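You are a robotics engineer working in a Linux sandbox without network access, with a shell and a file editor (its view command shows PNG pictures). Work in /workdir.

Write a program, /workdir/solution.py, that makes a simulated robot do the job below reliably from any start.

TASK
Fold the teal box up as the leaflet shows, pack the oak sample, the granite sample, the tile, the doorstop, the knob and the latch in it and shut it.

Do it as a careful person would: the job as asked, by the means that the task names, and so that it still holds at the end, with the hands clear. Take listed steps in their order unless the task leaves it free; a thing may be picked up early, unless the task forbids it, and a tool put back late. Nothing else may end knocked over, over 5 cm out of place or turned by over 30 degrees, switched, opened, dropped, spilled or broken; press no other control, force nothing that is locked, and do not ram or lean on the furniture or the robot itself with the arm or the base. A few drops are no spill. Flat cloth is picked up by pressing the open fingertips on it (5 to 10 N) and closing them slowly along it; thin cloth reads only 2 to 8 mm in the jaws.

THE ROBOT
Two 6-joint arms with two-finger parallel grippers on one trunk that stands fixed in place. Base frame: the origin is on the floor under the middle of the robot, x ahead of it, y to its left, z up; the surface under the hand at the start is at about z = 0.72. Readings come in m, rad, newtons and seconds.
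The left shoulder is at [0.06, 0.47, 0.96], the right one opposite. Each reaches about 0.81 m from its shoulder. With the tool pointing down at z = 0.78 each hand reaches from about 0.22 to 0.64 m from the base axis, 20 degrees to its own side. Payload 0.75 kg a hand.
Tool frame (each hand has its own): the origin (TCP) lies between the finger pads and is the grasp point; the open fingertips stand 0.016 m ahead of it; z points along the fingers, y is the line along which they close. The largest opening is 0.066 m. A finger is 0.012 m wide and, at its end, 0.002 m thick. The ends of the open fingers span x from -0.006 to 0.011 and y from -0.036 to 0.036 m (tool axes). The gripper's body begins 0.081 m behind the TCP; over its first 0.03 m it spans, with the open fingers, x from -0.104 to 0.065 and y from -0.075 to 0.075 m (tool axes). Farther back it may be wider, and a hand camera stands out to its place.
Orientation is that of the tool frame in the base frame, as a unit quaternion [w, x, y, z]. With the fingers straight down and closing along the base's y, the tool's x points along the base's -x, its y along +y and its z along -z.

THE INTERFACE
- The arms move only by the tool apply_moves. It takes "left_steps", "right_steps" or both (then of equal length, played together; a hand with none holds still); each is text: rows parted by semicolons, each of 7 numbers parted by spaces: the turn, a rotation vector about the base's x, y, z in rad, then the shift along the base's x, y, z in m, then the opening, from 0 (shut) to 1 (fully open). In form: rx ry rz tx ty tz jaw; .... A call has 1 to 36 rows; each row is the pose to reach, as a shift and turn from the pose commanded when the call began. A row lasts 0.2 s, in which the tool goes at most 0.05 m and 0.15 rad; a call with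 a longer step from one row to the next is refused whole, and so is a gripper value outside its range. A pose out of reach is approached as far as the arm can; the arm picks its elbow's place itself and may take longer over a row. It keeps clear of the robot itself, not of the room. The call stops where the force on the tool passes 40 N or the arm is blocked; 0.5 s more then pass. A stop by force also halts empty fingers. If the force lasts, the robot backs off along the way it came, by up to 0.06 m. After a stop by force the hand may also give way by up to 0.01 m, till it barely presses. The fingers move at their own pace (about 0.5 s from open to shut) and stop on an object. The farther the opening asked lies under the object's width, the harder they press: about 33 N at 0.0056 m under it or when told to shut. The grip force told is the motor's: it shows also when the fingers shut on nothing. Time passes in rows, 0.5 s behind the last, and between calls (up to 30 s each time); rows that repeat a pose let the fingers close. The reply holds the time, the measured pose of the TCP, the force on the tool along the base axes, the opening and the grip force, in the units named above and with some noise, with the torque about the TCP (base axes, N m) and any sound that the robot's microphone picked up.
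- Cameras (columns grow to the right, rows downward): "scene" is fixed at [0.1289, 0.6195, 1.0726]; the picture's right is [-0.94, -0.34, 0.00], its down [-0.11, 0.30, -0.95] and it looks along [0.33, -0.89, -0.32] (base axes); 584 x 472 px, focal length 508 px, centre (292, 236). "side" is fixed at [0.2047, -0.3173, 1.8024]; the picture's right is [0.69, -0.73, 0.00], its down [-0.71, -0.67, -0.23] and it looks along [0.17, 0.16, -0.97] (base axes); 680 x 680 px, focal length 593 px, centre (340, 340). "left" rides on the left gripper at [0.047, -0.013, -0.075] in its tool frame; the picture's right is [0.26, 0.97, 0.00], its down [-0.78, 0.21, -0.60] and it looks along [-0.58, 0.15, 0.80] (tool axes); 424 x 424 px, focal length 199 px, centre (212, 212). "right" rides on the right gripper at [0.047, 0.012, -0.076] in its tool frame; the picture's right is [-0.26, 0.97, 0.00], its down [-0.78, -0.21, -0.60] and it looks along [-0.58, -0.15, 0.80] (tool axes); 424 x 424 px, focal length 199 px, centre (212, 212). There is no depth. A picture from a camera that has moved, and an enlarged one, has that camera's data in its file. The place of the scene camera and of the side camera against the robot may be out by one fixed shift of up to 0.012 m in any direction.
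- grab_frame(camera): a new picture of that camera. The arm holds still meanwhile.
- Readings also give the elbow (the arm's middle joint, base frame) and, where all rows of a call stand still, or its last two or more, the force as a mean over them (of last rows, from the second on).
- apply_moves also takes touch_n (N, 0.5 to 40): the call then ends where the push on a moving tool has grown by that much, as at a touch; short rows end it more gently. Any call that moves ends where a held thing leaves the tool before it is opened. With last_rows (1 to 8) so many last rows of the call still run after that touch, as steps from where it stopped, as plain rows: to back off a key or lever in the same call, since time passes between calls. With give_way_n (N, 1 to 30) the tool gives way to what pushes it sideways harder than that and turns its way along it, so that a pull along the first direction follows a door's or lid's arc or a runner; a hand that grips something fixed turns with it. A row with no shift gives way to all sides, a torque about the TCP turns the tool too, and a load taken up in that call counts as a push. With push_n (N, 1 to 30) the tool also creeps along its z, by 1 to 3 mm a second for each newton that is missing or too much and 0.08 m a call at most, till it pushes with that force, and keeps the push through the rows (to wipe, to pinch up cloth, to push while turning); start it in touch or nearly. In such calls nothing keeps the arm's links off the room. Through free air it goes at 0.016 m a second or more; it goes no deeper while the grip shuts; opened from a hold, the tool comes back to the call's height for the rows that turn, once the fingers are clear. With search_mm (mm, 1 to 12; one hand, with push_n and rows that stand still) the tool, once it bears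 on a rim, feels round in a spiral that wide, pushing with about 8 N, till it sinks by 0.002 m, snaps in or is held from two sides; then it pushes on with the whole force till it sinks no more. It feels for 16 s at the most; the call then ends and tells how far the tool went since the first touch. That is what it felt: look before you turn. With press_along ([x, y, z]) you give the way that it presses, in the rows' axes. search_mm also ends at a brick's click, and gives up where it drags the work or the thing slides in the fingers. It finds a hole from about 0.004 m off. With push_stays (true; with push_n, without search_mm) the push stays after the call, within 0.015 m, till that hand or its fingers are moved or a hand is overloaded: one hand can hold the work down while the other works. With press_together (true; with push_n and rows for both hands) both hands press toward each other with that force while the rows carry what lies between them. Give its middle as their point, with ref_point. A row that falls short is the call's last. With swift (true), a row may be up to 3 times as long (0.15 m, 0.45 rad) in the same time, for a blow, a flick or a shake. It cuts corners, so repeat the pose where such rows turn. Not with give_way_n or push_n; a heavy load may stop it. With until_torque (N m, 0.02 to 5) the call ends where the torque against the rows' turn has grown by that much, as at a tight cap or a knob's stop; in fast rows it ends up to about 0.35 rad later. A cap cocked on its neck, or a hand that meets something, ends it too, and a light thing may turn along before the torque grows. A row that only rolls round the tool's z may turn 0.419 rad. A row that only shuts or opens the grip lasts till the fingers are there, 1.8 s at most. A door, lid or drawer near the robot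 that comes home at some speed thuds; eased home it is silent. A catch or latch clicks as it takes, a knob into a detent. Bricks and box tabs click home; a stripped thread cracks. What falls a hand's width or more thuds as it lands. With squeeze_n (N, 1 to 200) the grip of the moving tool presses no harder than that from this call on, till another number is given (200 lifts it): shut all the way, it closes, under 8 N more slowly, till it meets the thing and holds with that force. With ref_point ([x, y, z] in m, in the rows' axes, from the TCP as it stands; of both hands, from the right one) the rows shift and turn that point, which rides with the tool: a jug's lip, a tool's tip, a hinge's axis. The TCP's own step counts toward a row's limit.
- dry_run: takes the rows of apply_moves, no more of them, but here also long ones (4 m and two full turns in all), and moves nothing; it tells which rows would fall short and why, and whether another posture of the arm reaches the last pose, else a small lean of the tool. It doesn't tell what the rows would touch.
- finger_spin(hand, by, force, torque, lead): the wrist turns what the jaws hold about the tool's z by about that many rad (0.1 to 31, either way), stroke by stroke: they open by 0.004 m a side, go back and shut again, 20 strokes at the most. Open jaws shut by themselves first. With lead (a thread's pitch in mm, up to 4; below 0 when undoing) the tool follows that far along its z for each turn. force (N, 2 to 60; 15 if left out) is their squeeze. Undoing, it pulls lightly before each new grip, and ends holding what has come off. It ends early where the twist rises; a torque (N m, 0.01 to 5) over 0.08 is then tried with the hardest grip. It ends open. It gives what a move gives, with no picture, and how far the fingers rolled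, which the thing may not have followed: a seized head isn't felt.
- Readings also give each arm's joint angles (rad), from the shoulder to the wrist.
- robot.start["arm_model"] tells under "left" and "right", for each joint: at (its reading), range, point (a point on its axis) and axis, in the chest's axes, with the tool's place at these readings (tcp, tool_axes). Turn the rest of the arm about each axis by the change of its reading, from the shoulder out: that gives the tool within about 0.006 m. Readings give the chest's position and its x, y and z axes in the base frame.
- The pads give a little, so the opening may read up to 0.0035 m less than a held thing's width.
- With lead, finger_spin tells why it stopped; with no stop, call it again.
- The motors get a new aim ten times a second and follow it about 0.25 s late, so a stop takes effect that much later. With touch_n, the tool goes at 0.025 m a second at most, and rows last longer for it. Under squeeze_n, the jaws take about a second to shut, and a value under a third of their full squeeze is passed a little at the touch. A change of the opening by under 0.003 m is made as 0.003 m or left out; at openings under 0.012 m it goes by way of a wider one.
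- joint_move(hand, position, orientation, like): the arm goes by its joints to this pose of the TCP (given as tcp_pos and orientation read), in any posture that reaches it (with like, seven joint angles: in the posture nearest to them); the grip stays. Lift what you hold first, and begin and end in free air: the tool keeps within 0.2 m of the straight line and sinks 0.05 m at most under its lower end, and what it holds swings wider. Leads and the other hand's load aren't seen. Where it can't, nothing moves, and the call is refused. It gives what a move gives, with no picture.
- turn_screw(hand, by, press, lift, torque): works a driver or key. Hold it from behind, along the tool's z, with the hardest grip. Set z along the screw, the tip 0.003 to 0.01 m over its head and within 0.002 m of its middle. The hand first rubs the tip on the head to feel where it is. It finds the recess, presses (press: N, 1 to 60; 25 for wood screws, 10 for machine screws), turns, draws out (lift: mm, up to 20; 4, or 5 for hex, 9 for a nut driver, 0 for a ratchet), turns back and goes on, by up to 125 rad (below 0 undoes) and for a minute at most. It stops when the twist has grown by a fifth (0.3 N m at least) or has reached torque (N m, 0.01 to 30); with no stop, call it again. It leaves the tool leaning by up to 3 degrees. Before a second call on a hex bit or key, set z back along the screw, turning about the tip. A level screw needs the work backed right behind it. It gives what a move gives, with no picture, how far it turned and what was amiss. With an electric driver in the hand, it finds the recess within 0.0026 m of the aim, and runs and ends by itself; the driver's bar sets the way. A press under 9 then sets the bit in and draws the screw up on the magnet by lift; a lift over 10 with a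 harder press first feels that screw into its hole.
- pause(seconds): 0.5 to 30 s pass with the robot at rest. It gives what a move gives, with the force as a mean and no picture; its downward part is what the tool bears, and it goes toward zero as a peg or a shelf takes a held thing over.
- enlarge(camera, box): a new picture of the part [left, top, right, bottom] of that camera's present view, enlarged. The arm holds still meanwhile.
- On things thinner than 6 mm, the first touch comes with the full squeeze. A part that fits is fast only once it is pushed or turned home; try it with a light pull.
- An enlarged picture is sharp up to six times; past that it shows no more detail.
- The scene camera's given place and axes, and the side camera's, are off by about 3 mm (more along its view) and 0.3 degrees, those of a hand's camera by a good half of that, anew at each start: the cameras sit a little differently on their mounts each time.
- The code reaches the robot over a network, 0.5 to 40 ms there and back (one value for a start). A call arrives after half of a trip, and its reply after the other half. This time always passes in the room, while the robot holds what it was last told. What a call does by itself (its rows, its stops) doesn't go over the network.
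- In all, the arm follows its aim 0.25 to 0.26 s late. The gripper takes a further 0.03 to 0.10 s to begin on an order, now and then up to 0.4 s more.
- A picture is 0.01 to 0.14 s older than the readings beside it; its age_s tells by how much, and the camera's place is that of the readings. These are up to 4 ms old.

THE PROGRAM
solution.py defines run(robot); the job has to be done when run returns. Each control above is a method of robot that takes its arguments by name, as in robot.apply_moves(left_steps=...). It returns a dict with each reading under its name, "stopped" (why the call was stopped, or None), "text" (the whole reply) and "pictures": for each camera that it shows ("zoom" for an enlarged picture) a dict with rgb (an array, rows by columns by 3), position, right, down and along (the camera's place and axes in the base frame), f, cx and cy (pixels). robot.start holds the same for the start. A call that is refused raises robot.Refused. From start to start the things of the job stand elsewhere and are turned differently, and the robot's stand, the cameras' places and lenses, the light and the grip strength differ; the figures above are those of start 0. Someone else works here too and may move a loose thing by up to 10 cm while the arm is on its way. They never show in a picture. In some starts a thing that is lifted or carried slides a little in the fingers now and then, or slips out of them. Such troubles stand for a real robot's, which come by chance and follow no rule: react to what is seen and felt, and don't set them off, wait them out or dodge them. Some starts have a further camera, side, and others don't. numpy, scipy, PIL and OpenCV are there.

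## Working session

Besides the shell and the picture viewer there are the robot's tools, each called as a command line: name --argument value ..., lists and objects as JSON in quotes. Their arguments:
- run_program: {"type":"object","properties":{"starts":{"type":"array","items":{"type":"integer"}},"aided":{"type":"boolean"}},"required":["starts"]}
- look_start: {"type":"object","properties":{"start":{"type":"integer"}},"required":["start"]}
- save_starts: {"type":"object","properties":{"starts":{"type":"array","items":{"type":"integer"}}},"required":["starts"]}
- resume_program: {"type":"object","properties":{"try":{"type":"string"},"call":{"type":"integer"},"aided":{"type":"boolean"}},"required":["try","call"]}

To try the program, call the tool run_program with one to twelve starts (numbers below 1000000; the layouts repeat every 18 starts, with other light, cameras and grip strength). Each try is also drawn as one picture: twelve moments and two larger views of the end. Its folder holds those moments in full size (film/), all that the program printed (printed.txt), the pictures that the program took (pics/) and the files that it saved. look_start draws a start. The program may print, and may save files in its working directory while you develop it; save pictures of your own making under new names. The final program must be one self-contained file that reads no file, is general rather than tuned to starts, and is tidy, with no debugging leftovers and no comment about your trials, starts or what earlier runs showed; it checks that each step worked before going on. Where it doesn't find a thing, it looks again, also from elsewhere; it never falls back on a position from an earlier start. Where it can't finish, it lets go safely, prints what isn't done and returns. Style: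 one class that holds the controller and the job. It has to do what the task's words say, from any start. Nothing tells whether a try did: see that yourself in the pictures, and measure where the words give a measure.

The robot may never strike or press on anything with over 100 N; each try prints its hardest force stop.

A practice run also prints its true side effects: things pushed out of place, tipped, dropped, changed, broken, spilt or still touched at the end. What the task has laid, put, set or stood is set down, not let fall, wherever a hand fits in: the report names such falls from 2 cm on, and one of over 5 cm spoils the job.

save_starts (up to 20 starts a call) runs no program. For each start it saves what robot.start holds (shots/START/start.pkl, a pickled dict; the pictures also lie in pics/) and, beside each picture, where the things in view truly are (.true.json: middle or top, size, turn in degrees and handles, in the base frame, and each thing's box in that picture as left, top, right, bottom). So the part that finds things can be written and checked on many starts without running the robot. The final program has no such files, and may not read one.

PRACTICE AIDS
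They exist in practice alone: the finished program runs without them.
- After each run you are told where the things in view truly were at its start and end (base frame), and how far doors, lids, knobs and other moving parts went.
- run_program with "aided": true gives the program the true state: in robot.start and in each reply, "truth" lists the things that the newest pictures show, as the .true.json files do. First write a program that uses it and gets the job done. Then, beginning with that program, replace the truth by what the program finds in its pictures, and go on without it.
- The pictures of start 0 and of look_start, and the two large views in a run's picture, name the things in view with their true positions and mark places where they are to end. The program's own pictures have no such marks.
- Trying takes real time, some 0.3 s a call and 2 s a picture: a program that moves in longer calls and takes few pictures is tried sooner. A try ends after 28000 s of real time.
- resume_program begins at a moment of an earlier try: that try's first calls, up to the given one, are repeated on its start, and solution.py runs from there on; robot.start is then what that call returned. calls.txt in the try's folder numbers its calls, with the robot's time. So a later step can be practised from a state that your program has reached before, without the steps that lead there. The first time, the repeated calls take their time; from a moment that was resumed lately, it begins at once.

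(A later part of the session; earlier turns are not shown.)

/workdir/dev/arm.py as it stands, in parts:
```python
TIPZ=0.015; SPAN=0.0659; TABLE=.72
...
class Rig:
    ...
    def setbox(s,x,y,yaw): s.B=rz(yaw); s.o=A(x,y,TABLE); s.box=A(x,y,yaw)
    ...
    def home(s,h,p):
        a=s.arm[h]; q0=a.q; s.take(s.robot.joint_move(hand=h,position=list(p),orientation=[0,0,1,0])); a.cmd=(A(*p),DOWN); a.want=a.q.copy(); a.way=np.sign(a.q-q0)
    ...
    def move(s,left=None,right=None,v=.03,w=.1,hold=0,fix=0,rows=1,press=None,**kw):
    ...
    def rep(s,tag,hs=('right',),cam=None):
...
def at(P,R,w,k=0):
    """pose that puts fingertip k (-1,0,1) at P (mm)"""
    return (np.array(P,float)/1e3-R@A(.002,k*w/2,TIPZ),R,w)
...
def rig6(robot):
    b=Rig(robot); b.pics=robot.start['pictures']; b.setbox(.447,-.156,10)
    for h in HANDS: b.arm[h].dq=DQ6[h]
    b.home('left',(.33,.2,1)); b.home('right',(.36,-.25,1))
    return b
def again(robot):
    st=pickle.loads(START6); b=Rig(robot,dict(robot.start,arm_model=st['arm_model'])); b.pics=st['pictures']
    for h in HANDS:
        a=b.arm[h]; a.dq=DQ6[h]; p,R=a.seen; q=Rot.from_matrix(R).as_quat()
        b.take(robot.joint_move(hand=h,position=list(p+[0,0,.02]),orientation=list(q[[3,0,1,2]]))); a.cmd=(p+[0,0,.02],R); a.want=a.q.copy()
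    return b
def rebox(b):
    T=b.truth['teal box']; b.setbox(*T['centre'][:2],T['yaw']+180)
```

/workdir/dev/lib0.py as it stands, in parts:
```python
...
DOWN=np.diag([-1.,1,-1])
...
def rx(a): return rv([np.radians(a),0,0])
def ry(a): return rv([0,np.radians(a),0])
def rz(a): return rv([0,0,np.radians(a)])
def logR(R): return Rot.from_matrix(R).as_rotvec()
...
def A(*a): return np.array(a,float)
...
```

```bash
cd /workdir/dev; cat > e15.py <<'E'
def run(robot):
    b=rig6(robot); a=b.arm['right']
    R0=DOWN   # tool y = +Y ; back ear: k=+1 is the inner finger
    def P(t,w,y=-95,z=3,x=-117,wg=62): 
        p,R,_=at((x,y,z),rx(-t)@R0,wg/1e3,1); return p,R,w/1e3
    t0=-2.4
    b.move(right=[P(t0,65.9,z=60,wg=63),P(t0,65.9,z=7,wg=63)],fix=2)
    b.move(right=P(t0,65.9,wg=63),press=17,rows=4); b.rep('z')
    b.move(right=P(t0,0),squeeze_n=7); b.rep('sq w%.1f'%(a.width*1e3))
    for t in(15,30,48):
        b.move(right=P(t,0,wg=a.width*1e3),w=.04); b.rep('t%.1f w%.1f'%(t,a.width*1e3))
    b.move(right=P(t,65.9),press=0,squeeze_n=200); b.rep('open')
    b.move(right=P(t,65.9,z=40)); b.rep('up'); rebox(b)
    def F(th,r,w,x=-121,off=0,dz=0):
        d=A(0,-np.cos(np.radians(th)),np.sin(np.radians(th))); n=A(0,d[2],-d[1])
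        return at(A(x,-98.2,1.5+dz)+r*d+off*n,rx(90-th)@DOWN,w/1e3)
    b.move(right=[F(38,110,30,dz=20),F(38,80,30,off=-8)],fix=1); b.rep('out')
    b.move(right=F(38,25,30,off=0),v=.015); b.rep('in')
    b.move(right=F(38,20,0),rows=4); b.rep('grip w%.1f'%(a.width*1e3))
    last=38
    for th in(60,90,120,135,90):
        b.move(right=[F(t,20,0) for t in np.linspace(last,th,5)[1:]]); b.rep('th%d w%.1f'%(th,a.width*1e3)); last=th
    b.move(right=F(70,20,0)); b.rep('70')
    for dz in(10,20,40,70):
        b.move(right=F(70,20,0,dz=dz)); b.rep('lift%d'%dz,cam='scene'); print({t['name'][9:]:t['now'] for t in b.r['truth'] if 'now' in t})
    b.move(right=F(70,20,0)); b.rep('down')
    b.move(right=F(70,20,30)); b.rep('open')
    b.move(right=F(70,90,30)); b.rep('off')
E
./mk lib0.py kin0.py arm.py e15.py
```

```text
(no output)
```

run_program --starts '[6]' --aided true

```text
start 6: the program ran to its end; ended at 41 s after 32 calls; force stops 0; side effects: none; picture: runs/025_start6/film.png
truly, at the start (base frame, m): teal box middle [0.447, -0.156, 0.721], turned -170.0 degrees; oak sample middle [0.268, 0.173, 0.729], turned -67.0 degrees; teal box inside top [0.447, -0.158, 0.723], turned -170.0 degrees; granite sample middle [0.565, 0.218, 0.729], turned -100.0 degrees; tile middle [0.437, 0.289, 0.729], turned 39.0 degrees; doorstop middle [0.36, 0.123, 0.731], turned -65.0 degrees; knob middle [0.588, 0.107, 0.731], turned -72.0 degrees; latch middle [0.464, 0.148, 0.73], turned 172.0 degrees; teal box right front ear middle [0.306, -0.051, 0.721], turned to -0.0 degrees (shut 90.0, open 0.0); teal box right side middle [0.327, -0.177, 0.721], turned to 0.0 degrees (shut 90.0, open 0.0); teal box front wall middle [0.425, -0.032, 0.721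], turned to -0.0 degrees (shut 90.0, open 0.0); teal box wall top middle [0.421, -0.004, 0.721], turned to -0.0 degrees (shut 90.0, open 0.0); teal box inner wall middle [0.416, 0.023, 0.721], turned to 0.0 degrees (shut 90.0, open 0.0); teal box right back ear middle [0.349, -0.301, 0.721], turned to 0.0 degrees (shut 90.0, open 0.0); teal box back wall middle [0.468, -0.281, 0.721], turned to -0.0 degrees (shut 90.0, open 0.0); teal box left front ear middle [0.544, -0.01, 0.721], turned to -0.0 degrees (shut 90.0, open 0.0)
truly, at the end (base frame, m): teal box middle [0.441, -0.148, 0.722], turned -169.0 degrees; oak sample middle [0.268, 0.173, 0.729], turned -67.0 degrees; teal box inside top [0.442, -0.15, 0.723], turned -169.0 degrees; granite sample middle [0.565, 0.218, 0.729], turned -100.0 degrees; tile middle [0.437, 0.289, 0.729], turned 39.0 degrees; doorstop middle [0.36, 0.123, 0.731], turned -65.0 degrees; knob middle [0.588, 0.107, 0.731], turned -72.0 degrees; latch middle [0.464, 0.148, 0.73], turned 172.0 degrees; teal box right back ear middle [0.344, -0.278, 0.747], turned to 68.2 degrees (shut 90.0, open 0.0); teal box right lid wing middle [0.382, -0.416, 0.722], turned to 0.0 degrees (shut 90.0, open 0.0); teal box back wall middle [0.466, -0.272, 0.722], turned to 0.1 degrees (shut 90.0, open 0.0); teal box right side middle [0.323, -0.172, 0.722], turned to -0.1 degrees (shut 90.0, open 0.0); teal box lid middle [0.49, -0.391, 0.722], turned to -0.1 degrees (shut 90.0, open 0.0); teal box left back ear middle [0.585, -0.247, 0.722], turned to 0.2 degrees (shut 90.0, open 0.0); teal box lid flap middle [0.514, -0.505, 0.722], turned to 0.0 degrees (shut 90.0, open 0.0); teal box left lid wing middle [0.6, -0.372, 0.722], turned to 0.1 degrees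 (shut 90.0, open 0.0)
truly, parts that move: teal box right front ear turns from 90 (shut) to 0 (open) degrees: -0 at the start, -0 to 1.2 on the way, 1.2 at the end; teal box right side turns from 90 (shut) to 0 (open) degrees: 0 at the start, -2.7 to 1 on the way, -0.1 at the end; teal box front wall turns from 90 (shut) to 0 (open) degrees: -0 at the start, -0 to -0 on the way, -0 at the end; teal box wall top turns from 90 (shut) to 0 (open) degrees: -0 at the start, -0 to -0 on the way, -0 at the end; teal box inner wall turns from 90 (shut) to 0 (open) degrees: 0 at the start, 0 to 0 on the way, 0 at the end; teal box right back ear turns from 90 (shut) to 0 (open) degrees: 0 at the start, 0 to 135.3 on the way, 68.2 at the end; teal box back wall turns from 90 (shut) to 0 (open) degrees: -0 at the start, -2.5 to 0.1 on the way, 0.1 at the end; teal box left front ear turns from 90 (shut) to 0 (open) degrees: -0 at the start, -0 to -0 on the way, -0 at the end
2. -0. 12.] g=32.7 {'right back ear': 90.3, 'right side': 0.3, 'right front ear': 1.2}[([-2.0, 0.0, 2.0], 0, 0)]
[70] r tips [[-115.5, -107.8, 26.3], [-115.5, -106.0, 26.9]] e=[ 5.3 -1.9  6.3] F=[-4. -4. 21.] g=32.8 {'right back ear': 69.2, 'right front ear': 1.2, 'left side': 0.3}[([-0.0, 3.0, 2.0], 0, 0)]
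[lift10] r tips [[-121.0, -107.4, 29.6], [-121.0, -105.6, 30.3]] e=[ 0.  -1.5 -0.4] F=[ 4. -0. -5.] g=32.8 {'right back ear': 69.6, 'right side': 0.5, 'back wall': -0.3, 'right front ear': 1.2, 'left side': 0.3}[([-5.0, 2.0, 3.0], 0, 1)]
{'right back ear': 69.6, 'right side': 0.5, 'back wall': -0.3, 'right lid wing': 0.0, 'lid': -0.0, 'left back ear': 0.2, 'right front ear': 1.2, 'left side': 0.3}
[lift20] r tips [[-121.0, -107.2, 38.6], [-120.9, -105.5, 39.3]] e=[ 0.  -1.3 -1.3] F=[ 4.  1. -4.] g=32.5 {'right back ear': 69.1, 'right side': -1.0, 'back wall': -1.5, 'lid': -0.6, 'right front ear': 1.2, 'left side': 0.3}[([-5.0, 1.0, 8.0], 0, 2)]
{'right back ear': 69.1, 'right side': -1.0, 'back wall': -1.5, 'right lid wing': 0.0, 'lid': -0.6, 'left back ear': 0.2, 'right front ear': 1.2, 'left side': 0.3}
[lift40] r tips [[-122.6, -106.8, 56.7], [-122.6, -105.0, 57.4]] e=[-1.5 -0.8 -3.2] F=[ 0. -1. -5.] g=32.5 {'right back ear': 67.1, 'right side': -2.4, 'back wall': -2.5, 'lid': -1.3, 'right front ear': 1.2, 'left side': 0.3}[([-7.0, 1.0, 19.0], 0, 5)]
{'right back ear': 67.1, 'right side': -2.4, 'back wall': -2.5, 'right lid wing': 0.0, 'lid': -1.3, 'left back ear': 0.2, 'right front ear': 1.2, 'left side': 0.3}
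[lift70] r tips [[-124.6, -106.4, 88.0], [-124.5, -104.6, 88.6]] e=[-3.4 -0.5 -2. ] F=[ 0.  1. -4.] g=32.7 {'right back ear': 61.1, 'back wall': -2.5, 'right side': -2.7, 'lid': -1.4, 'right front ear': 1.2}[([-10.0, 1.0, 40.0], 0, 10)]
{'right back ear': 61.1, 'back wall': -2.5, 'right side': -2.7, 'right lid wing': 0.0, 'lid': -1.4, 'left back ear': 0.2, 'right front ear': 1.2, 'left lid wing': -0.0}
[down] r tips [[-120.4, -107.1, 26.0], [-120.4, -105.4, 26.7]] e=[ 0.6 -1.3  6. ] F=[-10.  -5.  26.] g=33.0 {'right back ear': 68.6, 'right front ear': 1.2, 'left side': 0.3}[([-5.0, 4.0, 2.0], 0, 0)]
[open] r tips [[-120.5, -121.8, 13.8], [-120.3, -93.6, 24.0]] e=[ 0.5 -2.6 -1.4] F=[-2. -1.  1.] g=0.1 {'right back ear': 68.2, 'right front ear': 1.2, 'left side': 0.3}[([-5.0, 4.0, 2.0], 0, 0)]
[off] r tips [[-121.4, -144.0, 80.5], [-121.4, -115.8, 90.6]] e=[-0.4 -0.8 -0.5] F=[ 2.  0. -3.] g=0.2 {'right back ear': 68.2}[([-5.0, 4.0, 2.0], 0, 0)]
```

```bash
cd /workdir/dev; ./last 250
```

```text
[z] r tips [[-118.3, -160.3, 0.3], [-118.8, -94.5, 3.1]] e=[-1.5 -0.9  0. ] F=[-4. -2. 23.] g=0.1 {}[([0.0, 0.0, 2.0], 0, 0)]
[sq w59.9] r tips [[-118.1, -154.6, 0.6], [-118.6, -94.8, 3.0]] e=[-1.3  1.3  0.1] F=[-6. -2. 24.] g=9.4 {}[([0.0, 0.0, 2.0], 0, 0)]
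[t15.0 w59.1] r tips [[-118.2, -151.3, 17.9], [-118.7, -94.1, 3.1]] e=[-1.4  1.1 -0.2] F=[-4. -3. 22.] g=6.7 {'right back ear': 18.5}[([0.0, 0.0, 2.0], 0, 0)]
[t30.0 w55.6] r tips [[-119.2, -144.5, 30.7], [-119.3, -96.0, 3.4]] e=[-2.1  0.2 -0.7] F=[-2. -2. 20.] g=4.7 {'right back ear': 32.8}[([0.0, 0.0, 2.0], 0, 0)]
[t48.0 w53.2] r tips [[-119.7, -133.3, 42.7], [-119.6, -97.2, 3.6]] e=[-2.3 -1.8 -0.4] F=[-0. -3. 24.] g=5.6 {'right back ear': 49.6}[([0.0, 0.0, 2.0], 0, 0)]
[open] r tips [[-118.5, -139.8, 51.7], [-118.7, -96.0, 3.3]] e=[-1.4 -2.2  1.5] F=[2. 2. 0.] g=0.2 {'right back ear': 19.9}[([-0.0, 3.0, 2.0], 1, 0)]
[up] r tips [[-116.4, -139.0, 85.7], [-116.6, -95.0, 36.7]] e=[ 0.6 -1.3 -1.9] F=[ 4.  4. -4.] g=0.1 {'right back ear': 19.9, 'right side': -2.5, 'back wall': -1.4, 'lid': -0.4}[([1.0, 5.0, 38.0], 1, 4)]
[out] r tips [[-119.7, -176.1, 30.9], [-119.8, -157.5, 54.5]] e=[ 1.2 -0.6 -1.7] F=[ 1. -1.  1.] g=0.1 {'right back ear': 19.7, 'right side': 1.0}[([-3.0, 2.0, 2.0], 0, 0)]
[in] r tips [[-119.7, -128.4, 4.6], [-119.8, -109.8, 28.2]] e=[ 1.2 -1.1 -0.4] F=[ 1. -1.  2.] g=0.3 {'right back ear': 20.5, 'right side': 1.0, 'right front ear': 1.2}[([-3.0, 3.0, 2.0], 0, 0)]
[grip w2.2] r tips [[-119.0, -116.9, 14.8], [-119.0, -115.5, 16.6]] e=[ 1.9 -2.3  1.8] F=[-4. -4. 13.] g=33.1 {'right back ear': 34.5}[([-2.0, 5.0, 2.0], 0, 0)]
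[th60 w1.9] r tips [[-117.4, -108.4, 23.6], [-117.4, -106.8, 24.6]] e=[3.5 0.5 5.2] F=[ 1. -1.  8.] g=33.2 {'right back ear': 57.9, 'right front ear': 1.2}[([-1.0, 6.0, 2.0], 0, 0)]
[th90 w1.9] r tips [[-117.6, -93.5, 28.1], [-117.6, -91.6, 28.1]] e=[3.1 5.4 6.7] F=[-6. -1. 20.] g=33.2 {'right back ear': 89.1, 'right front ear': 1.2}[([-1.0, 6.0, 2.0], 0, 0)]
[th120 w1.9] r tips [[-118.1, -79.4, 24.7], [-118.1, -77.8, 23.7]] e=[2.5 9.5 5.5] F=[-1.  2. 14.] g=32.9 {'right back ear': 119.6, 'right front ear': 1.2}[([-1.0, 6.0, 2.0], 0, 0)]
[th135 w1.9] r tips [[-119.8, -78.5, 19.8], [-119.8, -77.2, 18.4]] e=[0.9 6.1 3.6] F=[-2.  2. 11.] g=33.2 {'right back ear': 135.3, 'right front ear': 1.2}[([-2.0, 0.0, 2.0], 0, 0)]
[th90 w1.9] r tips [[-118.4, -98.0, 28.5], [-118.4, -96.1, 28.5]] e=[2.4 1.1 7. ] F=[-2. -0. 12.] g=32.7 {'right back ear': 90.3, 'right side': 0.3, 'right front ear': 1.2}[([-2.0, 0.0, 2.0], 0, 0)]
[70] r tips [[-115.5, -107.8, 26.3], [-115.5, -106.0, 26.9]] e=[ 5.3 -1.9  6.3] F=[-4. -4. 21.] g=32.8 {'right back ear': 69.2, 'right front ear': 1.2, 'left side': 0.3}[([-0.0, 3.0, 2.0], 0, 0)]
[lift10] r tips [[-121.0, -107.4, 29.6], [-121.0, -105.6, 30.3]] e=[ 0.  -1.5 -0.4] F=[ 4. -0. -5.] g=32.8 {'right back ear': 69.6, 'right side': 0.5, 'back wall': -0.3, 'right front ear': 1.2, 'left side': 0.3}[([-5.0, 2.0, 3.0], 0, 1)]
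{'right back ear': 69.6, 'right side': 0.5, 'back wall': -0.3, 'right lid wing': 0.0, 'lid': -0.0, 'left back ear': 0.2, 'right front ear': 1.2, 'left side': 0.3}
[lift20] r tips [[-121.0, -107.2, 38.6], [-120.9, -105.5, 39.3]] e=[ 0.  -1.3 -1.3] F=[ 4.  1. -4.] g=32.5 {'right back ear': 69.1, 'right side': -1.0, 'back wall': -1.5, 'lid': -0.6, 'right front ear': 1.2, 'left side': 0.3}[([-5.0, 1.0, 8.0], 0, 2)
{'right back ear': 69.1, 'right side': -1.0, 'back wall': -1.5, 'right lid wing': 0.0, 'lid': -0.6, 'left back ear': 0.2, 'right front ear': 1.2, 'left side': 0.3}
[lift40] r tips [[-122.6, -106.8, 56.7], [-122.6, -105.0, 57.4]] e=[-1.5 -0.8 -3.2] F=[ 0. -1. -5.] g=32.5 {'right back ear': 67.1, 'right side': -2.4, 'back wall': -2.5, 'lid': -1.3, 'right front ear': 1.2, 'left side': 0.3}[([-7.0, 1.0, 19.0], 0, 5
{'right back ear': 67.1, 'right side': -2.4, 'back wall': -2.5, 'right lid wing': 0.0, 'lid': -1.3, 'left back ear': 0.2, 'right front ear': 1.2, 'left side': 0.3}
[lift70] r tips [[-124.6, -106.4, 88.0], [-124.5, -104.6, 88.6]] e=[-3.4 -0.5 -2. ] F=[ 0.  1. -4.] g=32.7 {'right back ear': 61.1, 'back wall': -2.5, 'right side': -2.7, 'lid': -1.4, 'right front ear': 1.2}[([-10.0, 1.0, 40.0], 0, 10)]
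{'right back ear': 61.1, 'back wall': -2.5, 'right side': -2.7, 'right lid wing': 0.0, 'lid': -1.4, 'left back ear': 0.2, 'right front ear': 1.2, 'left lid wing': -0.0}
[down] r tips [[-120.4, -107.1, 26.0], [-120.4, -105.4, 26.7]] e=[ 0.6 -1.3  6. ] F=[-10.  -5.  26.] g=33.0 {'right back ear': 68.6, 'right front ear': 1.2, 'left side': 0.3}[([-5.0, 4.0, 2.0], 0, 0)]
[open] r tips [[-120.5, -121.8, 13.8], [-120.3, -93.6, 24.0]] e=[ 0.5 -2.6 -1.4] F=[-2. -1.  1.] g=0.1 {'right back ear': 68.2, 'right front ear': 1.2, 'left side': 0.3}[([-5.0, 4.0, 2.0], 0, 0)]
[off] r tips [[-121.4, -144.0, 80.5], [-121.4, -115.8, 90.6]] e=[-0.4 -0.8 -0.5] F=[ 2.  0. -3.] g=0.2 {'right back ear': 68.2}[([-5.0, 4.0, 2.0], 0, 0)]
```

```bash
cd /workdir/dev; cat > e16.py <<'E'
def run(robot):
    b=again(robot); a=b.arm['right']; b.setbox(.441,-.148,11); b.rep('start')
    def about(pose,H,R): p,Q,w=pose; H=np.array(H)/1e3; return H+R@(p-H),R@Q,w
    def E(th,r,w,ea=68):
        d=A(0,-np.cos(np.radians(ea)),np.sin(np.radians(ea)))
        return about(at(A(-122,-98.2,1.5)+r*d,rx(90-ea)@rz(90)@DOWN,w/1e3),(-96.5,0,1.5),ry(th))
    b.move(right=[E(0,120,62),E(0,70,62)],fix=1); b.rep('out')
    b.move(right=E(0,7,62),v=.02); b.rep('in')
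    b.move(right=E(0,7,0),squeeze_n=25); b.rep('grip w%.1f'%(a.width*1e3))
    last=0
    for th in(15,30,45,55):
        b.move(right=[E(t,7,0) for t in np.linspace(last,th,3)[1:]]); b.rep('th%d w%.1f'%(th,a.width*1e3)); last=th
    b.move(right=[E(t,7,0) for t in(45,35,25)]); b.rep('back')
    b.move(right=E(25,7,56),squeeze_n=200); b.rep('open')
    b.move(right=E(25,90,56)); b.rep('off'); rebox(b)
    def F(th,r,w,y=0,off=0,dz=0):
        d=A(-np.cos(np.radians(th)),0,np.sin(np.radians(th))); n=A(d[2],0,-d[0])
        return at(A(-96.5,y,1.5+dz)+r*d+off*n,ry(th-90)@rz(90)@DOWN,w/1e3)
    b.move(right=[F(70,140,30),F(42,110,30,dz=20),F(42,70,30,off=-8)],fix=1); b.rep('out')
    b.move(right=F(42,22,24,off=0),v=.015); b.rep('in')
    b.move(right=F(42,17,0),rows=4); b.rep('grip w%.1f'%(a.width*1e3))
    last=42
    for th in(60,75,90,105,120,135):
        b.move(right=[F(t,17,0) for t in np.linspace(last,th,3)[1:]]); b.rep('th%d w%.1f'%(th,a.width*1e3)); last=th
    b.move(right=[F(t,17,0) for t in np.linspace(last,68,8)[1:]]); b.rep('back')
    b.move(right=F(68,17,24)); b.rep('open')
    b.move(right=F(68,90,24)); b.rep('off')
E
./mk lib0.py kin0.py st6.py arm.py e16.py
```

```text
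(no output)
```

resume_program --try "runs/025_start6" --call 32 --aided true

```text
start 6: the program ran to its end; ended at 79 s after 25 calls; force stops 0; side effects: none; picture: runs/026_start6/film.png
truly, at the start (base frame, m): teal box middle [0.447, -0.156, 0.721], turned -170.0 degrees; oak sample middle [0.268, 0.173, 0.729], turned -67.0 degrees; teal box inside top [0.447, -0.158, 0.723], turned -170.0 degrees; granite sample middle [0.565, 0.218, 0.729], turned -100.0 degrees; tile middle [0.437, 0.289, 0.729], turned 39.0 degrees; doorstop middle [0.36, 0.123, 0.731], turned -65.0 degrees; knob middle [0.588, 0.107, 0.731], turned -72.0 degrees; latch middle [0.464, 0.148, 0.73], turned 172.0 degrees; teal box right front ear middle [0.306, -0.051, 0.721], turned to -0.0 degrees (shut 90.0, open 0.0); teal box right side middle [0.327, -0.177, 0.721], turned to 0.0 degrees (shut 90.0, open 0.0); teal box front wall middle [0.425, -0.032, 0.721], turned to -0.0 degrees (shut 90.0, open 0.0); teal box wall top middle [0.421, -0.004, 0.721], turned to -0.0 degrees (shut 90.0, open 0.0); teal box inner wall middle [0.416, 0.023, 0.721], turned to 0.0 degrees (shut 90.0, open 0.0); teal box right back ear middle [0.349, -0.301, 0.721], turned to 0.0 degrees (shut 90.0, open 0.0); teal box back wall middle [0.468, -0.281, 0.721], turned to -0.0 degrees (shut 90.0, open 0.0); teal box left front ear middle [0.544, -0.01, 0.721], turned to -0.0 degrees (shut 90.0, open 0.0)
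truly, at the end (base frame, m): teal box middle [0.439, -0.15, 0.722], turned -168.0 degrees; oak sample middle [0.268, 0.173, 0.729], turned -67.0 degrees; teal box inside top [0.439, -0.151, 0.723], turned -168.0 degrees; granite sample middle [0.565, 0.218, 0.729], turned -100.0 degrees; tile middle [0.437, 0.289, 0.729], turned 39.0 degrees; doorstop middle [0.36, 0.123, 0.731], turned -65.0 degrees; knob middle [0.588, 0.107, 0.731], turned -72.0 degrees; latch middle [0.464, 0.148, 0.73], turned 172.0 degrees; teal box right side middle [0.322, -0.174, 0.732], turned to 24.3 degrees (shut 90.0, open 0.0); teal box right back ear middle [0.355, -0.278, 0.755], turned to 67.8 degrees (shut 90.0, open 0.0); teal box right front ear middle [0.297, -0.049, 0.732], turned to 1.2 degrees (shut 90.0, open 0.0); teal box back wall middle [0.465, -0.273, 0.721], turned to -0.0 degrees (shut 90.0, open 0.0); teal box front wall middle [0.413, -0.026, 0.722], turned to 0.1 degrees (shut 90.0, open 0.0); teal box right lid wing middle [0.381, -0.418, 0.722], turned to 0.0 degrees (shut 90.0, open 0.0); teal box wall top middle [0.408, 0.001, 0.722], turned to 0.0 degrees (shut 90.0, open 0.0); teal box inner wall middle [0.402, 0.028, 0.722], turned to 0.0 degrees (shut 90.0, open 0.0)
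truly, parts that move: teal box right front ear turns from 90 (shut) to 0 (open) degrees: -0 at the start, -0 to 1.2 on the way, 1.2 at the end; teal box right side turns from 90 (shut) to 0 (open) degrees: 0 at the start, -2.7 to 54.2 on the way, 24.3 at the end; teal box front wall turns from 90 (shut) to 0 (open) degrees: -0 at the start, -0 to 0.2 on the way, 0.1 at the end; teal box wall top turns from 90 (shut) to 0 (open) degrees: -0 at the start, -0 to -0 on the way, 0 at the end; teal box inner wall turns from 90 (shut) to 0 (open) degrees: 0 at the start, 0 to 0 on the way, 0 at the end; teal box right back ear turns from 90 (shut) to 0 (open) degrees: 0 at the start, 0 to 135.3 on the way, 67.8 at the end; teal box back wall turns from 90 (shut) to 0 (open) degrees: -0 at the start, -2.5 to 0.1 on the way, -0 at the end; teal box left front ear turns from 90 (shut) to 0 (open) degrees: -0 at the start, -0 to -0 on the way, -0 at the end
 ear': 67.8, 'right side': 24.3, 'left side': 0.4}[([-2.0, -2.0, 2.0], 1, 0)]
[out] r tips [[-159.8, 0.1, 111.3], [-182.1, 0.0, 90.9]] e=[-16.1   0.1  59.7] F=[-1. -2.  2.] g=0.1 {'right side': 24.3, 'right back ear': 67.8, 'right front ear': 1.2}[([0.0, 0.0, 2.0], 0, 0)]
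[in] r tips [[-159.8, -0.2, 111.1], [-182.0, -0.3, 90.7]] e=[-57.   -0.2  85.7] F=[-1. -2.  1.] g=0.0 {'right side': 24.3, 'right back ear': 67.8, 'right front ear': 1.2}[([0.0, 0.0, 2.0], 0, 0)]
[grip w6.5] r tips [[-167.8, 0.3, 103.7], [-172.5, 0.4, 99.3]] e=[-60.    0.3  89.6] F=[-1. -0.  1.] g=0.0 {'right side': 24.3, 'right back ear': 67.8, 'right front ear': 1.2}[([0.0, 0.0, 2.0], 0, 0)]
[th60 w0.0] r tips [[-164.3, -3.0, 107.3], [-164.3, -3.0, 107.3]] e=[-58.2  -2.9  91.6] F=[ 1.  1. -3.] g=25.9 {'right side': 24.3, 'right back ear': 67.8, 'right front ear': 1.2}[([0.0, 0.0, 2.0], 0, 0)]
[th75 w0.0] r tips [[-162.6, -6.9, 104.6], [-162.6, -6.9, 104.6]] e=[-60.3  -6.6  87. ] F=[-3. -2. -0.] g=25.5 {'right side': 24.3, 'right back ear': 67.8, 'right front ear': 1.2}[([0.0, 0.0, 2.0], 0, 0)]
[th90 w0.0] r tips [[-159.2, -7.0, 106.7], [-159.2, -7.0, 106.7]] e=[-61.4  -6.9  88.1] F=[-3. -3.  0.] g=25.5 {'right side': 24.3, 'right back ear': 67.8, 'right front ear': 1.2}[([0.0, 0.0, 2.0], 0, 0)]
[th105 w0.0] r tips [[-155.6, -6.3, 106.3], [-155.6, -6.3, 106.3]] e=[-62.1  -6.2  87.9] F=[-5. -3.  0.] g=25.6 {'right side': 24.3, 'right back ear': 67.8, 'right front ear': 1.2}[([0.0, 0.0, 2.0], 0, 0)]
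[th120 w0.0] r tips [[-151.2, -6.6, 104.3], [-151.2, -6.6, 104.3]] e=[-62.   -6.5  87.3] F=[-5. -2.  0.] g=25.7 {'right side': 24.3, 'right back ear': 67.8, 'right front ear': 1.2}[([0.0, 0.0, 2.0], 0, 0)]
[th135 w0.0] r tips [[-148.0, -7.2, 102.8], [-148.0, -7.2, 102.8]] e=[-62.5  -7.2  88.2] F=[-6. -3.  1.] g=25.9 {'right side': 24.3, 'right back ear': 67.8, 'right front ear': 1.2}[([0.0, 0.0, 2.0], 0, 0)]
[back] r tips [[-167.1, -2.6, 108.6], [-167.1, -2.6, 108.6]] e=[-62.9  -2.5  91.8] F=[ 4.  3. -2.] g=25.9 {'right side': 24.3, 'right back ear': 67.8, 'right front ear': 1.2}[([0.0, 0.0, 2.0], 0, 0)]
[open] r tips [[-156.5, -3.3, 111.7], [-179.5, -3.5, 104.9]] e=[-63.8  -3.2  91.5] F=[-0. -2. -0.] g=0.1 {'right side': 24.3, 'right back ear': 67.8, 'right front ear': 1.2}[([0.0, 0.0, 2.0], 0, 0)]
[off] r tips [[-186.3, -9.9, 175.1], [-209.3, -9.9, 168.2]] e=[-66.3  -9.5  87.1] F=[ 1.  0. -3.] g=0.1 {'right side': 24.3, 'right back ear': 67.8, 'right front ear': 1.2}[([0.0, 0.0, 2.0], 0, 0)]
```

```bash
cd /workdir/dev; ./last 250
```

```text
[start] r tips [[-123.9, -149.4, 90.8], [-123.5, -121.1, 100.7]] e=[0. 0. 0.] F=[-0. -0. -3.] g=0.1 {'right back ear': 68.2}[([0.0, 0.0, 2.0], 0, 0)]
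[out] r tips [[-90.3, -124.3, 67.5], [-153.2, -124.4, 67.3]] e=[0.2 0.1 1. ] F=[ 1. -0.  3.] g=0.1 {'right back ear': 68.2, 'right front ear': 1.2}[([0.0, 0.0, 2.0], 0, 0)]
[in] r tips [[-89.8, -99.5, 9.4], [-152.7, -99.8, 9.2]] e=[0.8 1.1 1.3] F=[-3. -1.  3.] g=0.1 {'right back ear': 68.2, 'right front ear': 1.2}[([0.0, 0.0, 2.0], 0, 0)]
[grip w42.4] r tips [[-99.3, -99.2, 8.6], [-141.7, -99.3, 8.4]] e=[1.4 1.5 0.5] F=[-2. -0.  3.] g=22.4 {'right back ear': 68.1, 'right front ear': 1.2}[([-1.0, -1.0, 2.0], 0, 0)]
[th15 w42.4] r tips [[-96.9, -100.1, 10.0], [-137.9, -100.3, 20.6]] e=[1.9 0.6 1. ] F=[-4. -1.  3.] g=23.1 {'right back ear': 68.1, 'right side': 14.5, 'right front ear': 1.2}[([-1.0, -1.0, 2.0], 1, 0)]
[th30 w42.4] r tips [[-95.1, -100.9, 9.9], [-132.1, -101.2, 30.6]] e=[ 1.6 -0.3  0.5] F=[-4.  0.  2.] g=22.2 {'right back ear': 67.8, 'right side': 29.2, 'right front ear': 1.2, 'left side': 0.3}[([-2.0, -2.0, 2.0], 1, 0)]
[th45 w42.4] r tips [[-93.1, -100.9, 9.5], [-123.6, -101.2, 39.0]] e=[ 1.5 -0.2  0.3] F=[-5. -0.  3.] g=22.7 {'right back ear': 67.9, 'right side': 44.1, 'right front ear': 1.2, 'left side': 0.4}[([-2.0, -2.0, 2.0], 1, 0)]
[th55 w42.4] r tips [[-92.3, -100.4, 9.2], [-117.0, -100.6, 43.6]] e=[1.1 0.3 0.4] F=[-5. -1.  3.] g=21.9 {'right back ear': 67.6, 'right side': 54.2, 'right front ear': 1.2, 'left side': 0.4}[([-2.0, -1.0, 2.0], 1, 0)]
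[back] r tips [[-96.5, -101.0, 9.3], [-134.9, -101.2, 27.1]] e=[ 1.1 -0.3  0. ] F=[ 5.  1. -4.] g=22.2 {'right back ear': 67.9, 'right side': 24.9, 'right front ear': 1.2, 'left side': 0.4}[([-2.0, -2.0, 2.0], 1, 0)]
[open] r tips [[-90.0, -100.9, 6.6], [-141.3, -101.0, 30.2]] e=[ 1.2 -0.2  0.3] F=[ 5. -1. -3.] g=0.1 {'right back ear': 67.8, 'right side': 24.3, 'right front ear': 1.2, 'left side': 0.4}[([-2.0, -2.0, 2.0], 1, 0)]
[off] r tips [[-58.5, -132.2, 75.2], [-109.6, -132.0, 99.1]] e=[ 0.3 -0.2 -0.8] F=[ 0. -0. -3.] g=0.1 {'right back ear': 67.8, 'right side': 24.3, 'left side': 0.4}[([-2.0, -2.0, 2.0], 1, 0)]
[out] r tips [[-159.8, 0.1, 111.3], [-182.1, 0.0, 90.9]] e=[-16.1   0.1  59.7] F=[-1. -2.  2.] g=0.1 {'right side': 24.3, 'right back ear': 67.8, 'right front ear': 1.2}[([0.0, 0.0, 2.0], 0, 0)]
[in] r tips [[-159.8, -0.2, 111.1], [-182.0, -0.3, 90.7]] e=[-57.   -0.2  85.7] F=[-1. -2.  1.] g=0.0 {'right side': 24.3, 'right back ear': 67.8, 'right front ear': 1.2}[([0.0, 0.0, 2.0], 0, 0)]
[grip w6.5] r tips [[-167.8, 0.3, 103.7], [-172.5, 0.4, 99.3]] e=[-60.    0.3  89.6] F=[-1. -0.  1.] g=0.0 {'right side': 24.3, 'right back ear': 67.8, 'right front ear': 1.2}[([0.0, 0.0, 2.0], 0, 0)]
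[th60 w0.0] r tips [[-164.3, -3.0, 107.3], [-164.3, -3.0, 107.3]] e=[-58.2  -2.9  91.6] F=[ 1.  1. -3.] g=25.9 {'right side': 24.3, 'right back ear': 67.8, 'right front ear': 1.2}[([0.0, 0.0, 2.0], 0, 0)]
[th75 w0.0] r tips [[-162.6, -6.9, 104.6], [-162.6, -6.9, 104.6]] e=[-60.3  -6.6  87. ] F=[-3. -2. -0.] g=25.5 {'right side': 24.3, 'right back ear': 67.8, 'right front ear': 1.2}[([0.0, 0.0, 2.0], 0, 0)]
[th90 w0.0] r tips [[-159.2, -7.0, 106.7], [-159.2, -7.0, 106.7]] e=[-61.4  -6.9  88.1] F=[-3. -3.  0.] g=25.5 {'right side': 24.3, 'right back ear': 67.8, 'right front ear': 1.2}[([0.0, 0.0, 2.0], 0, 0)]
[th105 w0.0] r tips [[-155.6, -6.3, 106.3], [-155.6, -6.3, 106.3]] e=[-62.1  -6.2  87.9] F=[-5. -3.  0.] g=25.6 {'right side': 24.3, 'right back ear': 67.8, 'right front ear': 1.2}[([0.0, 0.0, 2.0], 0, 0)]
[th120 w0.0] r tips [[-151.2, -6.6, 104.3], [-151.2, -6.6, 104.3]] e=[-62.   -6.5  87.3] F=[-5. -2.  0.] g=25.7 {'right side': 24.3, 'right back ear': 67.8, 'right front ear': 1.2}[([0.0, 0.0, 2.0], 0, 0)]
[th135 w0.0] r tips [[-148.0, -7.2, 102.8], [-148.0, -7.2, 102.8]] e=[-62.5  -7.2  88.2] F=[-6. -3.  1.] g=25.9 {'right side': 24.3, 'right back ear': 67.8, 'right front ear': 1.2}[([0.0, 0.0, 2.0], 0, 0)]
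[back] r tips [[-167.1, -2.6, 108.6], [-167.1, -2.6, 108.6]] e=[-62.9  -2.5  91.8] F=[ 4.  3. -2.] g=25.9 {'right side': 24.3, 'right back ear': 67.8, 'right front ear': 1.2}[([0.0, 0.0, 2.0], 0, 0)]
[open] r tips [[-156.5, -3.3, 111.7], [-179.5, -3.5, 104.9]] e=[-63.8  -3.2  91.5] F=[-0. -2. -0.] g=0.1 {'right side': 24.3, 'right back ear': 67.8, 'right front ear': 1.2}[([0.0, 0.0, 2.0], 0, 0)]
[off] r tips [[-186.3, -9.9, 175.1], [-209.3, -9.9, 168.2]] e=[-66.3  -9.5  87.1] F=[ 1.  0. -3.] g=0.1 {'right side': 24.3, 'right back ear': 67.8, 'right front ear': 1.2}[([0.0, 0.0, 2.0], 0, 0)]
```

```bash
cd /workdir/dev; ls ../runs/026_start6 ../runs/026_start6/film; grep -n . ../runs/026_start6/calls.txt | sed -n 44,50p | cut -c1-300
```

```text
../runs/026_start6:
calls.txt
film
film.png
printed.txt
solution.py

../runs/026_start6/film:
00_0s.png
01_6s.png
02_12s.png
03_27s.png
04_33s.png
05_39s.png
06_47s.png
07_52s.png
08_58s.png
09_70s.png
10_76s.png
11_79s.png
44:44 58.1 s apply_moves
45:45 61.6 s apply_moves
46:46 62.3 s apply_moves
47:47 63.0 s apply_moves
48:48 64.2 s apply_moves
49:49 65.5 s apply_moves
50:50 66.8 s apply_moves
```

View /workdir/runs/026_start6/film.png

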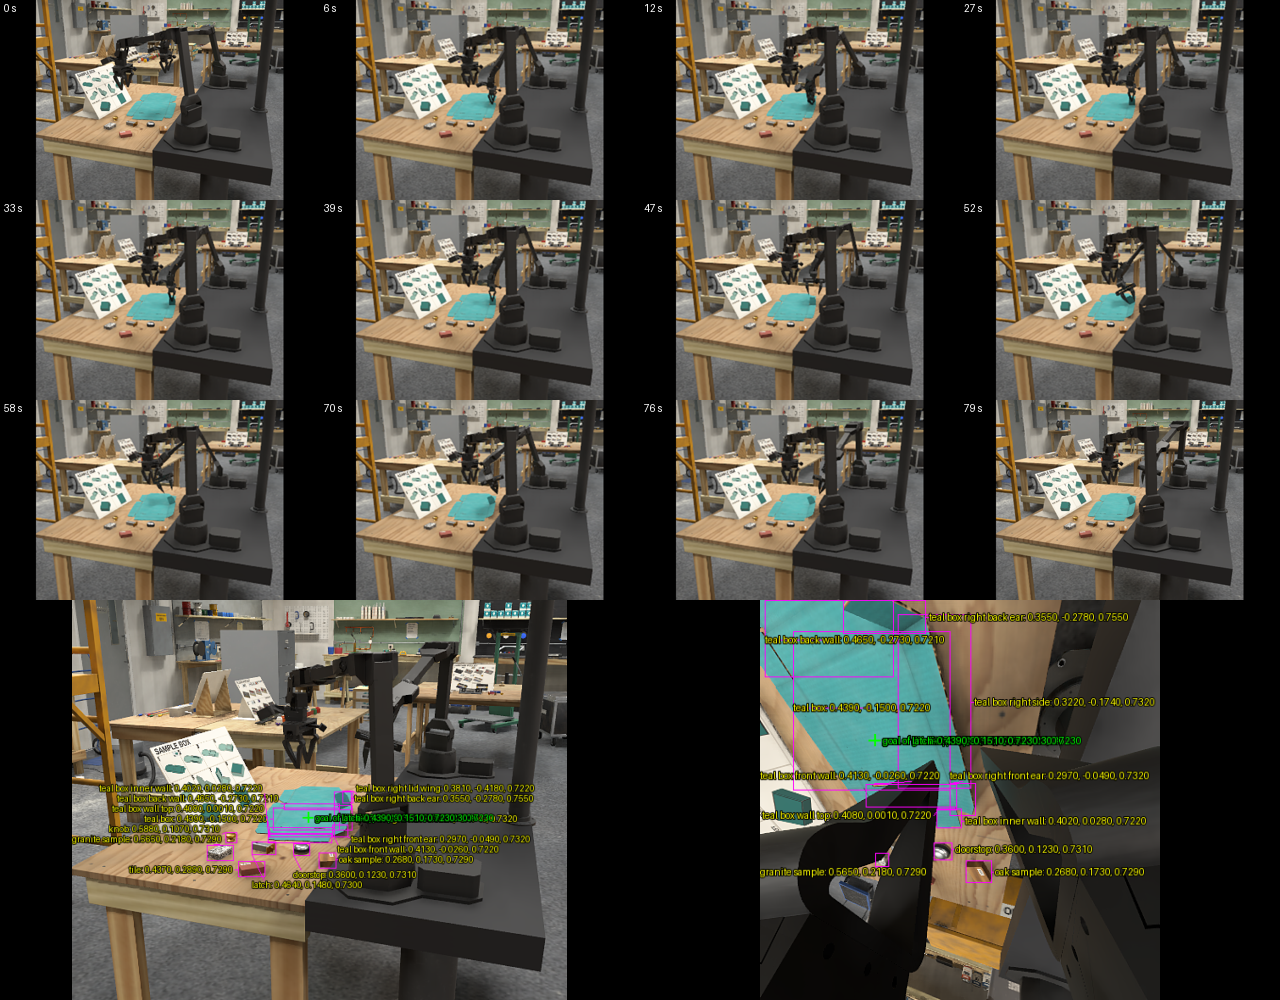

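```bash
cd /workdir/dev; cat > e17.py <<'E'
def run(robot):
    b=Rig(robot); b.home('left',(.3,.45,1)); b.home('right',(.4,-.25,1))
    p0,R0=b.arm['right'].cmd
    def dry(p,R,j=1):
        t=robot.dry_run(right_steps=' '.join('%.5f'%x for x in(*logR(R@R0.T),*(p-p0),j)))
        return t
    t=dry(A(.25,-.2,.74),ry(-50)@rz(90)@DOWN); print(t)
    t=dry(A(.45,-.2,.74),ry(-50)@rz(90)@DOWN); print(t)
    t=dry(A(.2,-.2,.74),DOWN); print(t)
    t=dry(A(.7,-.2,.74),DOWN); print(t)
    for y in(-.1,-.3,-.5):
      for name,Rr in(('camX-',DOWN),('camY-',rz(90)@DOWN),('camY+',rz(-90)@DOWN),('camX+',rz(170)@DOWN)):
        o=[]
        for lean in(0,20,35,50):
            R=ry(-lean)@Rr; lo,hi=.15,.47
            for _ in range(6):
                x=(lo+hi)/2; t=dry(A(x,y,.725)-R[:,2]*TIPZ,R,.5)['text']
                if 'short' in t and 'no row' not in t.lower(): lo=x
                else: hi=x
            o.append(round(hi,3))
        print(y,name,o)
E
./mk lib0.py kin0.py arm.py e17.py
```

```text
(no output)
```

run_program --starts '[6]' --aided true

```text
start 6: the program ran to its end; ended at 8 s after 294 calls; force stops 0; side effects: none; picture: runs/027_start6/film.png
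truly, at the start (base frame, m): teal box middle [0.447, -0.156, 0.721], turned -170.0 degrees; oak sample middle [0.268, 0.173, 0.729], turned -67.0 degrees; teal box inside top [0.447, -0.158, 0.723], turned -170.0 degrees; granite sample middle [0.565, 0.218, 0.729], turned -100.0 degrees; tile middle [0.437, 0.289, 0.729], turned 39.0 degrees; doorstop middle [0.36, 0.123, 0.731], turned -65.0 degrees; knob middle [0.588, 0.107, 0.731], turned -72.0 degrees; latch middle [0.464, 0.148, 0.73], turned 172.0 degrees; teal box right front ear middle [0.306, -0.051, 0.721], turned to -0.0 degrees (shut 90.0, open 0.0); teal box right side middle [0.327, -0.177, 0.721], turned to 0.0 degrees (shut 90.0, open 0.0); teal box front wall middle [0.425, -0.032, 0.721], turned to -0.0 degrees (shut 90.0, open 0.0); teal box wall top middle [0.421, -0.004, 0.721], turned to -0.0 degrees (shut 90.0, open 0.0); teal box inner wall middle [0.416, 0.023, 0.721], turned to 0.0 degrees (shut 90.0, open 0.0); teal box right back ear middle [0.349, -0.301, 0.721], turned to 0.0 degrees (shut 90.0, open 0.0); teal box back wall middle [0.468, -0.281, 0.721], turned to -0.0 degrees (shut 90.0, open 0.0); teal box left front ear middle [0.544, -0.01, 0.721], turned to -0.0 degrees (shut 90.0, open 0.0)
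truly, at the end (base frame, m): teal box middle [0.447, -0.156, 0.721], turned -170.0 degrees; oak sample middle [0.268, 0.173, 0.729], turned -67.0 degrees; teal box inside top [0.447, -0.158, 0.723], turned -170.0 degrees; granite sample middle [0.565, 0.218, 0.729], turned -100.0 degrees; tile middle [0.437, 0.289, 0.729], turned 39.0 degrees; doorstop middle [0.36, 0.123, 0.731], turned -65.0 degrees; knob middle [0.588, 0.107, 0.731], turned -72.0 degrees; latch middle [0.464, 0.148, 0.73], turned 172.0 degrees; teal box right back ear middle [0.349, -0.301, 0.721], turned to 0.0 degrees (shut 90.0, open 0.0); teal box back wall middle [0.468, -0.281, 0.721], turned to -0.0 degrees (shut 90.0, open 0.0); teal box right side middle [0.327, -0.177, 0.721], turned to 0.0 degrees (shut 90.0, open 0.0); teal box right lid wing middle [0.38, -0.422, 0.721], turned to 0.0 degrees (shut 90.0, open 0.0); teal box lid middle [0.489, -0.4, 0.721], turned to 0.0 degrees (shut 90.0, open 0.0); teal box left back ear middle [0.587, -0.26, 0.721], turned to 0.0 degrees (shut 90.0, open 0.0); teal box left side middle [0.566, -0.136, 0.721], turned to 0.0 degrees (shut 90.0, open 0.0); teal box front wall middle [0.425, -0.032, 0.721], turned to -0.0 degrees (shut 90.0, open 0.0)
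truly, parts that move: teal box right front ear turns from 90 (shut) to 0 (open) degrees: -0 at the start, -0 to -0 on the way, -0 at the end; teal box right side turns from 90 (shut) to 0 (open) degrees: 0 at the start, 0 to 0 on the way, 0 at the end; teal box front wall turns from 90 (shut) to 0 (open) degrees: -0 at the start, -0 to -0 on the way, -0 at the end; teal box wall top turns from 90 (shut) to 0 (open) degrees: -0 at the start, -0 to -0 on the way, -0 at the end; teal box inner wall turns from 90 (shut) to 0 (open) degrees: 0 at the start, 0 to 0 on the way, 0 at the end; teal box right back ear turns from 90 (shut) to 0 (open) degrees: 0 at the start, 0 to 0 on the way, 0 at the end; teal box back wall turns from 90 (shut) to 0 (open) degrees: -0 at the start, -0 to -0 on the way, -0 at the end; teal box left front ear turns from 90 (shut) to 0 (open) degrees: -0 at the start, -0 to -0 on the way, -0 at the end
': 0, 'foot_top_z': [0.72, 0.738]}, {'name': 'doorstop', 'centre': [0.36, 0.123, 0.731], 'size': [0.044, 0.044, 0.022], 'yaw': -65.0, 'tilt': 0, 'foot_top_z': [0.72, 0.742]}, {'name': 'knob', 'centre': [0.588, 0.107, 0.731], 'size': [0.032, 0.032, 0.022], 'yaw': -72.0, 'tilt': 0, 'foot_top_z': [0.72, 0.742]}, {'name': 'latch', 'centre': [0.464, 0.148, 0.73], 'size': [0.069, 0.044, 0.02], 'yaw': 172.0, 'tilt': 0, 'foot_top_z': [0.72, 0.74]}, {'name': 'teal box right back ear', 'centre': [0.349, -0.301, 0.721], 'handles': [[0.357, -0.321, 0.721]], 'moves': 'turns', 'axis': [-0.99, -0.17, 0.0], 'pivot': [0.344, -0.274, 0.721], 'now': 0.0, 'shut_open': [90.0, 0.0]}, {'name': 'teal box back wall', 'centre': [0.468, -0.281, 0.721], 'moves': 'turns', 'axis': [-0.99, -0.17, 0.0], 'pivot': [0.464, -0.256, 0.721], 'now': -0.0, 'shut_open': [90.0, 0.0]}, {'name':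 'teal box right side', 'centre': [0.327, -0.177, 0.721], 'moves': 'turns', 'axis': [-0.17, 0.99, 0.0], 'pivot': [0.352, -0.173, 0.721], 'now': 0.0, 'shut_open': [90.0, 0.0]}, {'name': 'teal box right lid wing', 'centre': [0.38, -0.422, 0.721], 'handles': [[0.368, -0.435, 0.721]], 'moves': 'turns', 'axis': [-0.17, 0.99, 0.0], 'pivot': [0.398, -0.416, 0.721], 'now': 0.0, 'shut_open': [90.0, 0.0]}, {'name': 'teal box lid', 'centre': [0.489, -0.4, 0.721], 'moves': 'turns', 'axis': [-0.99, -0.17, 0.0], 'pivot': [0.472, -0.305, 0.721], 'now': 0.0, 'shut_open': [90.0, 0.0]}, {'name': 'teal box left back ear', 'centre': [0.587, -0.26, 0.721], 'handles': [[0.581, -0.282, 0.721]], 'moves': 'turns', 'axis': [-0.99, -0.17, 0.0], 'pivot': [0.583, -0.232, 0.721], 'now': 0.0, 'shut_open': [90.0, 0.0]}, {'name': 'teal box left side', 'centre': [0.566, -0.136, 0.721], 'moves': 'turns', 'axis': [0.17, -0.99, 0.0], 'pivot': [0.542, -0.14, 0.721], 'now': 0.0, 'shut_open': [90.0, 0.0]}, {'name': 'teal box front wall', 'centre': [0.425, -0.032, 0.721], 'moves': 'turns', 'axis': [0.99, 0.17, 0.0], 'pivot': [0.43, -0.056, 0.721], 'now': -0.0, 'shut_open': [90.0, 0.0]}], 'pictures': {}}
-0.1 camX- [0.245, 0.275, 0.305, 0.355]
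-0.1 camY- [0.255, 0.29, 0.305, 0.355]
-0.1 camY+ [0.255, 0.335, 0.47, 0.47]
-0.1 camX+ [0.22, 0.335, 0.35, 0.355]
-0.3 camX- [0.245, 0.275, 0.3, 0.405]
-0.3 camY- [0.255, 0.29, 0.305, 0.34]
-0.3 camY+ [0.255, 0.385, 0.47, 0.47]
-0.3 camX+ [0.22, 0.33, 0.35, 0.345]
-0.5 camX- [0.245, 0.275, 0.47, 0.47]
-0.5 camY- [0.255, 0.43, 0.47, 0.47]
-0.5 camY+ [0.255, 0.42, 0.47, 0.45]
-0.5 camX+ [0.29, 0.39, 0.47, 0.47]
```

```bash
cd /workdir/dev; ./last 500 | head -4
```

```text
{'stopped': None, 'text': "right hand would fall short: row 1 (row 1: the arm would meet the robot's body; short by 0.083 m and 0.471 rad; no clear posture reaches the last pose from here)", 'right hand would fall short': "row 1 (row 1: the arm would meet the robot's body; short by 0.083 m and 0.471 rad; no clear posture reaches the last pose from here)", 'truth': [{'name': 'teal box', 'centre': [0.447, -0.156, 0.721], 'size': [0.193, 0.203, 0.003], 'yaw': -170.0, 'tilt': 0, 'foot_top_z': [0.72,
{'stopped': None, 'text': 'every row is in reach', 'every row is in reach': '', 'truth': [{'name': 'teal box', 'centre': [0.447, -0.156, 0.721], 'size': [0.193, 0.203, 0.003], 'yaw': -170.0, 'tilt': 0, 'foot_top_z': [0.72, 0.723]}, {'name': 'oak sample', 'centre': [0.268, 0.173, 0.729], 'size': [0.06, 0.042, 0.018], 'yaw': -67.0, 'tilt': 0, 'foot_top_z': [0.72, 0.738]}, {'name': 'teal box inside', 'top': [0.447, -0.158, 0.723], 'size': [0.166, 0.166], 'yaw': -170.0}, {'name': 'granite sample', '
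{'stopped': None, 'text': "right hand would fall short: row 1 (row 1: the arm would meet the robot's body; short by 0.036 m and 0.0 rad; no clear posture reaches the last pose from here; it does with the tool turned by [0.0, 0.524, 0.0] rad about the base axes)", 'right hand would fall short': "row 1 (row 1: the arm would meet the robot's body; short by 0.036 m and 0.0 rad; no clear posture reaches the last pose from here; it does with the tool turned by [0.0, 0.524, 0.0] rad about the base axes
{'stopped': None, 'text': 'right hand would fall short: row 1 (row 1: joint 2 at its end (1 is at the shoulder); short by 0.123 m and 0.0 rad; no clear posture reaches the last pose from here)', 'right hand would fall short': 'row 1 (row 1: joint 2 at its end (1 is at the shoulder); short by 0.123 m and 0.0 rad; no clear posture reaches the last pose from here)', 'truth': [{'name': 'teal box', 'centre': [0.447, -0.156, 0.721], 'size': [0.193, 0.203, 0.003], 'yaw': -170.0, 'tilt': 0, 'foot_top_z'
```

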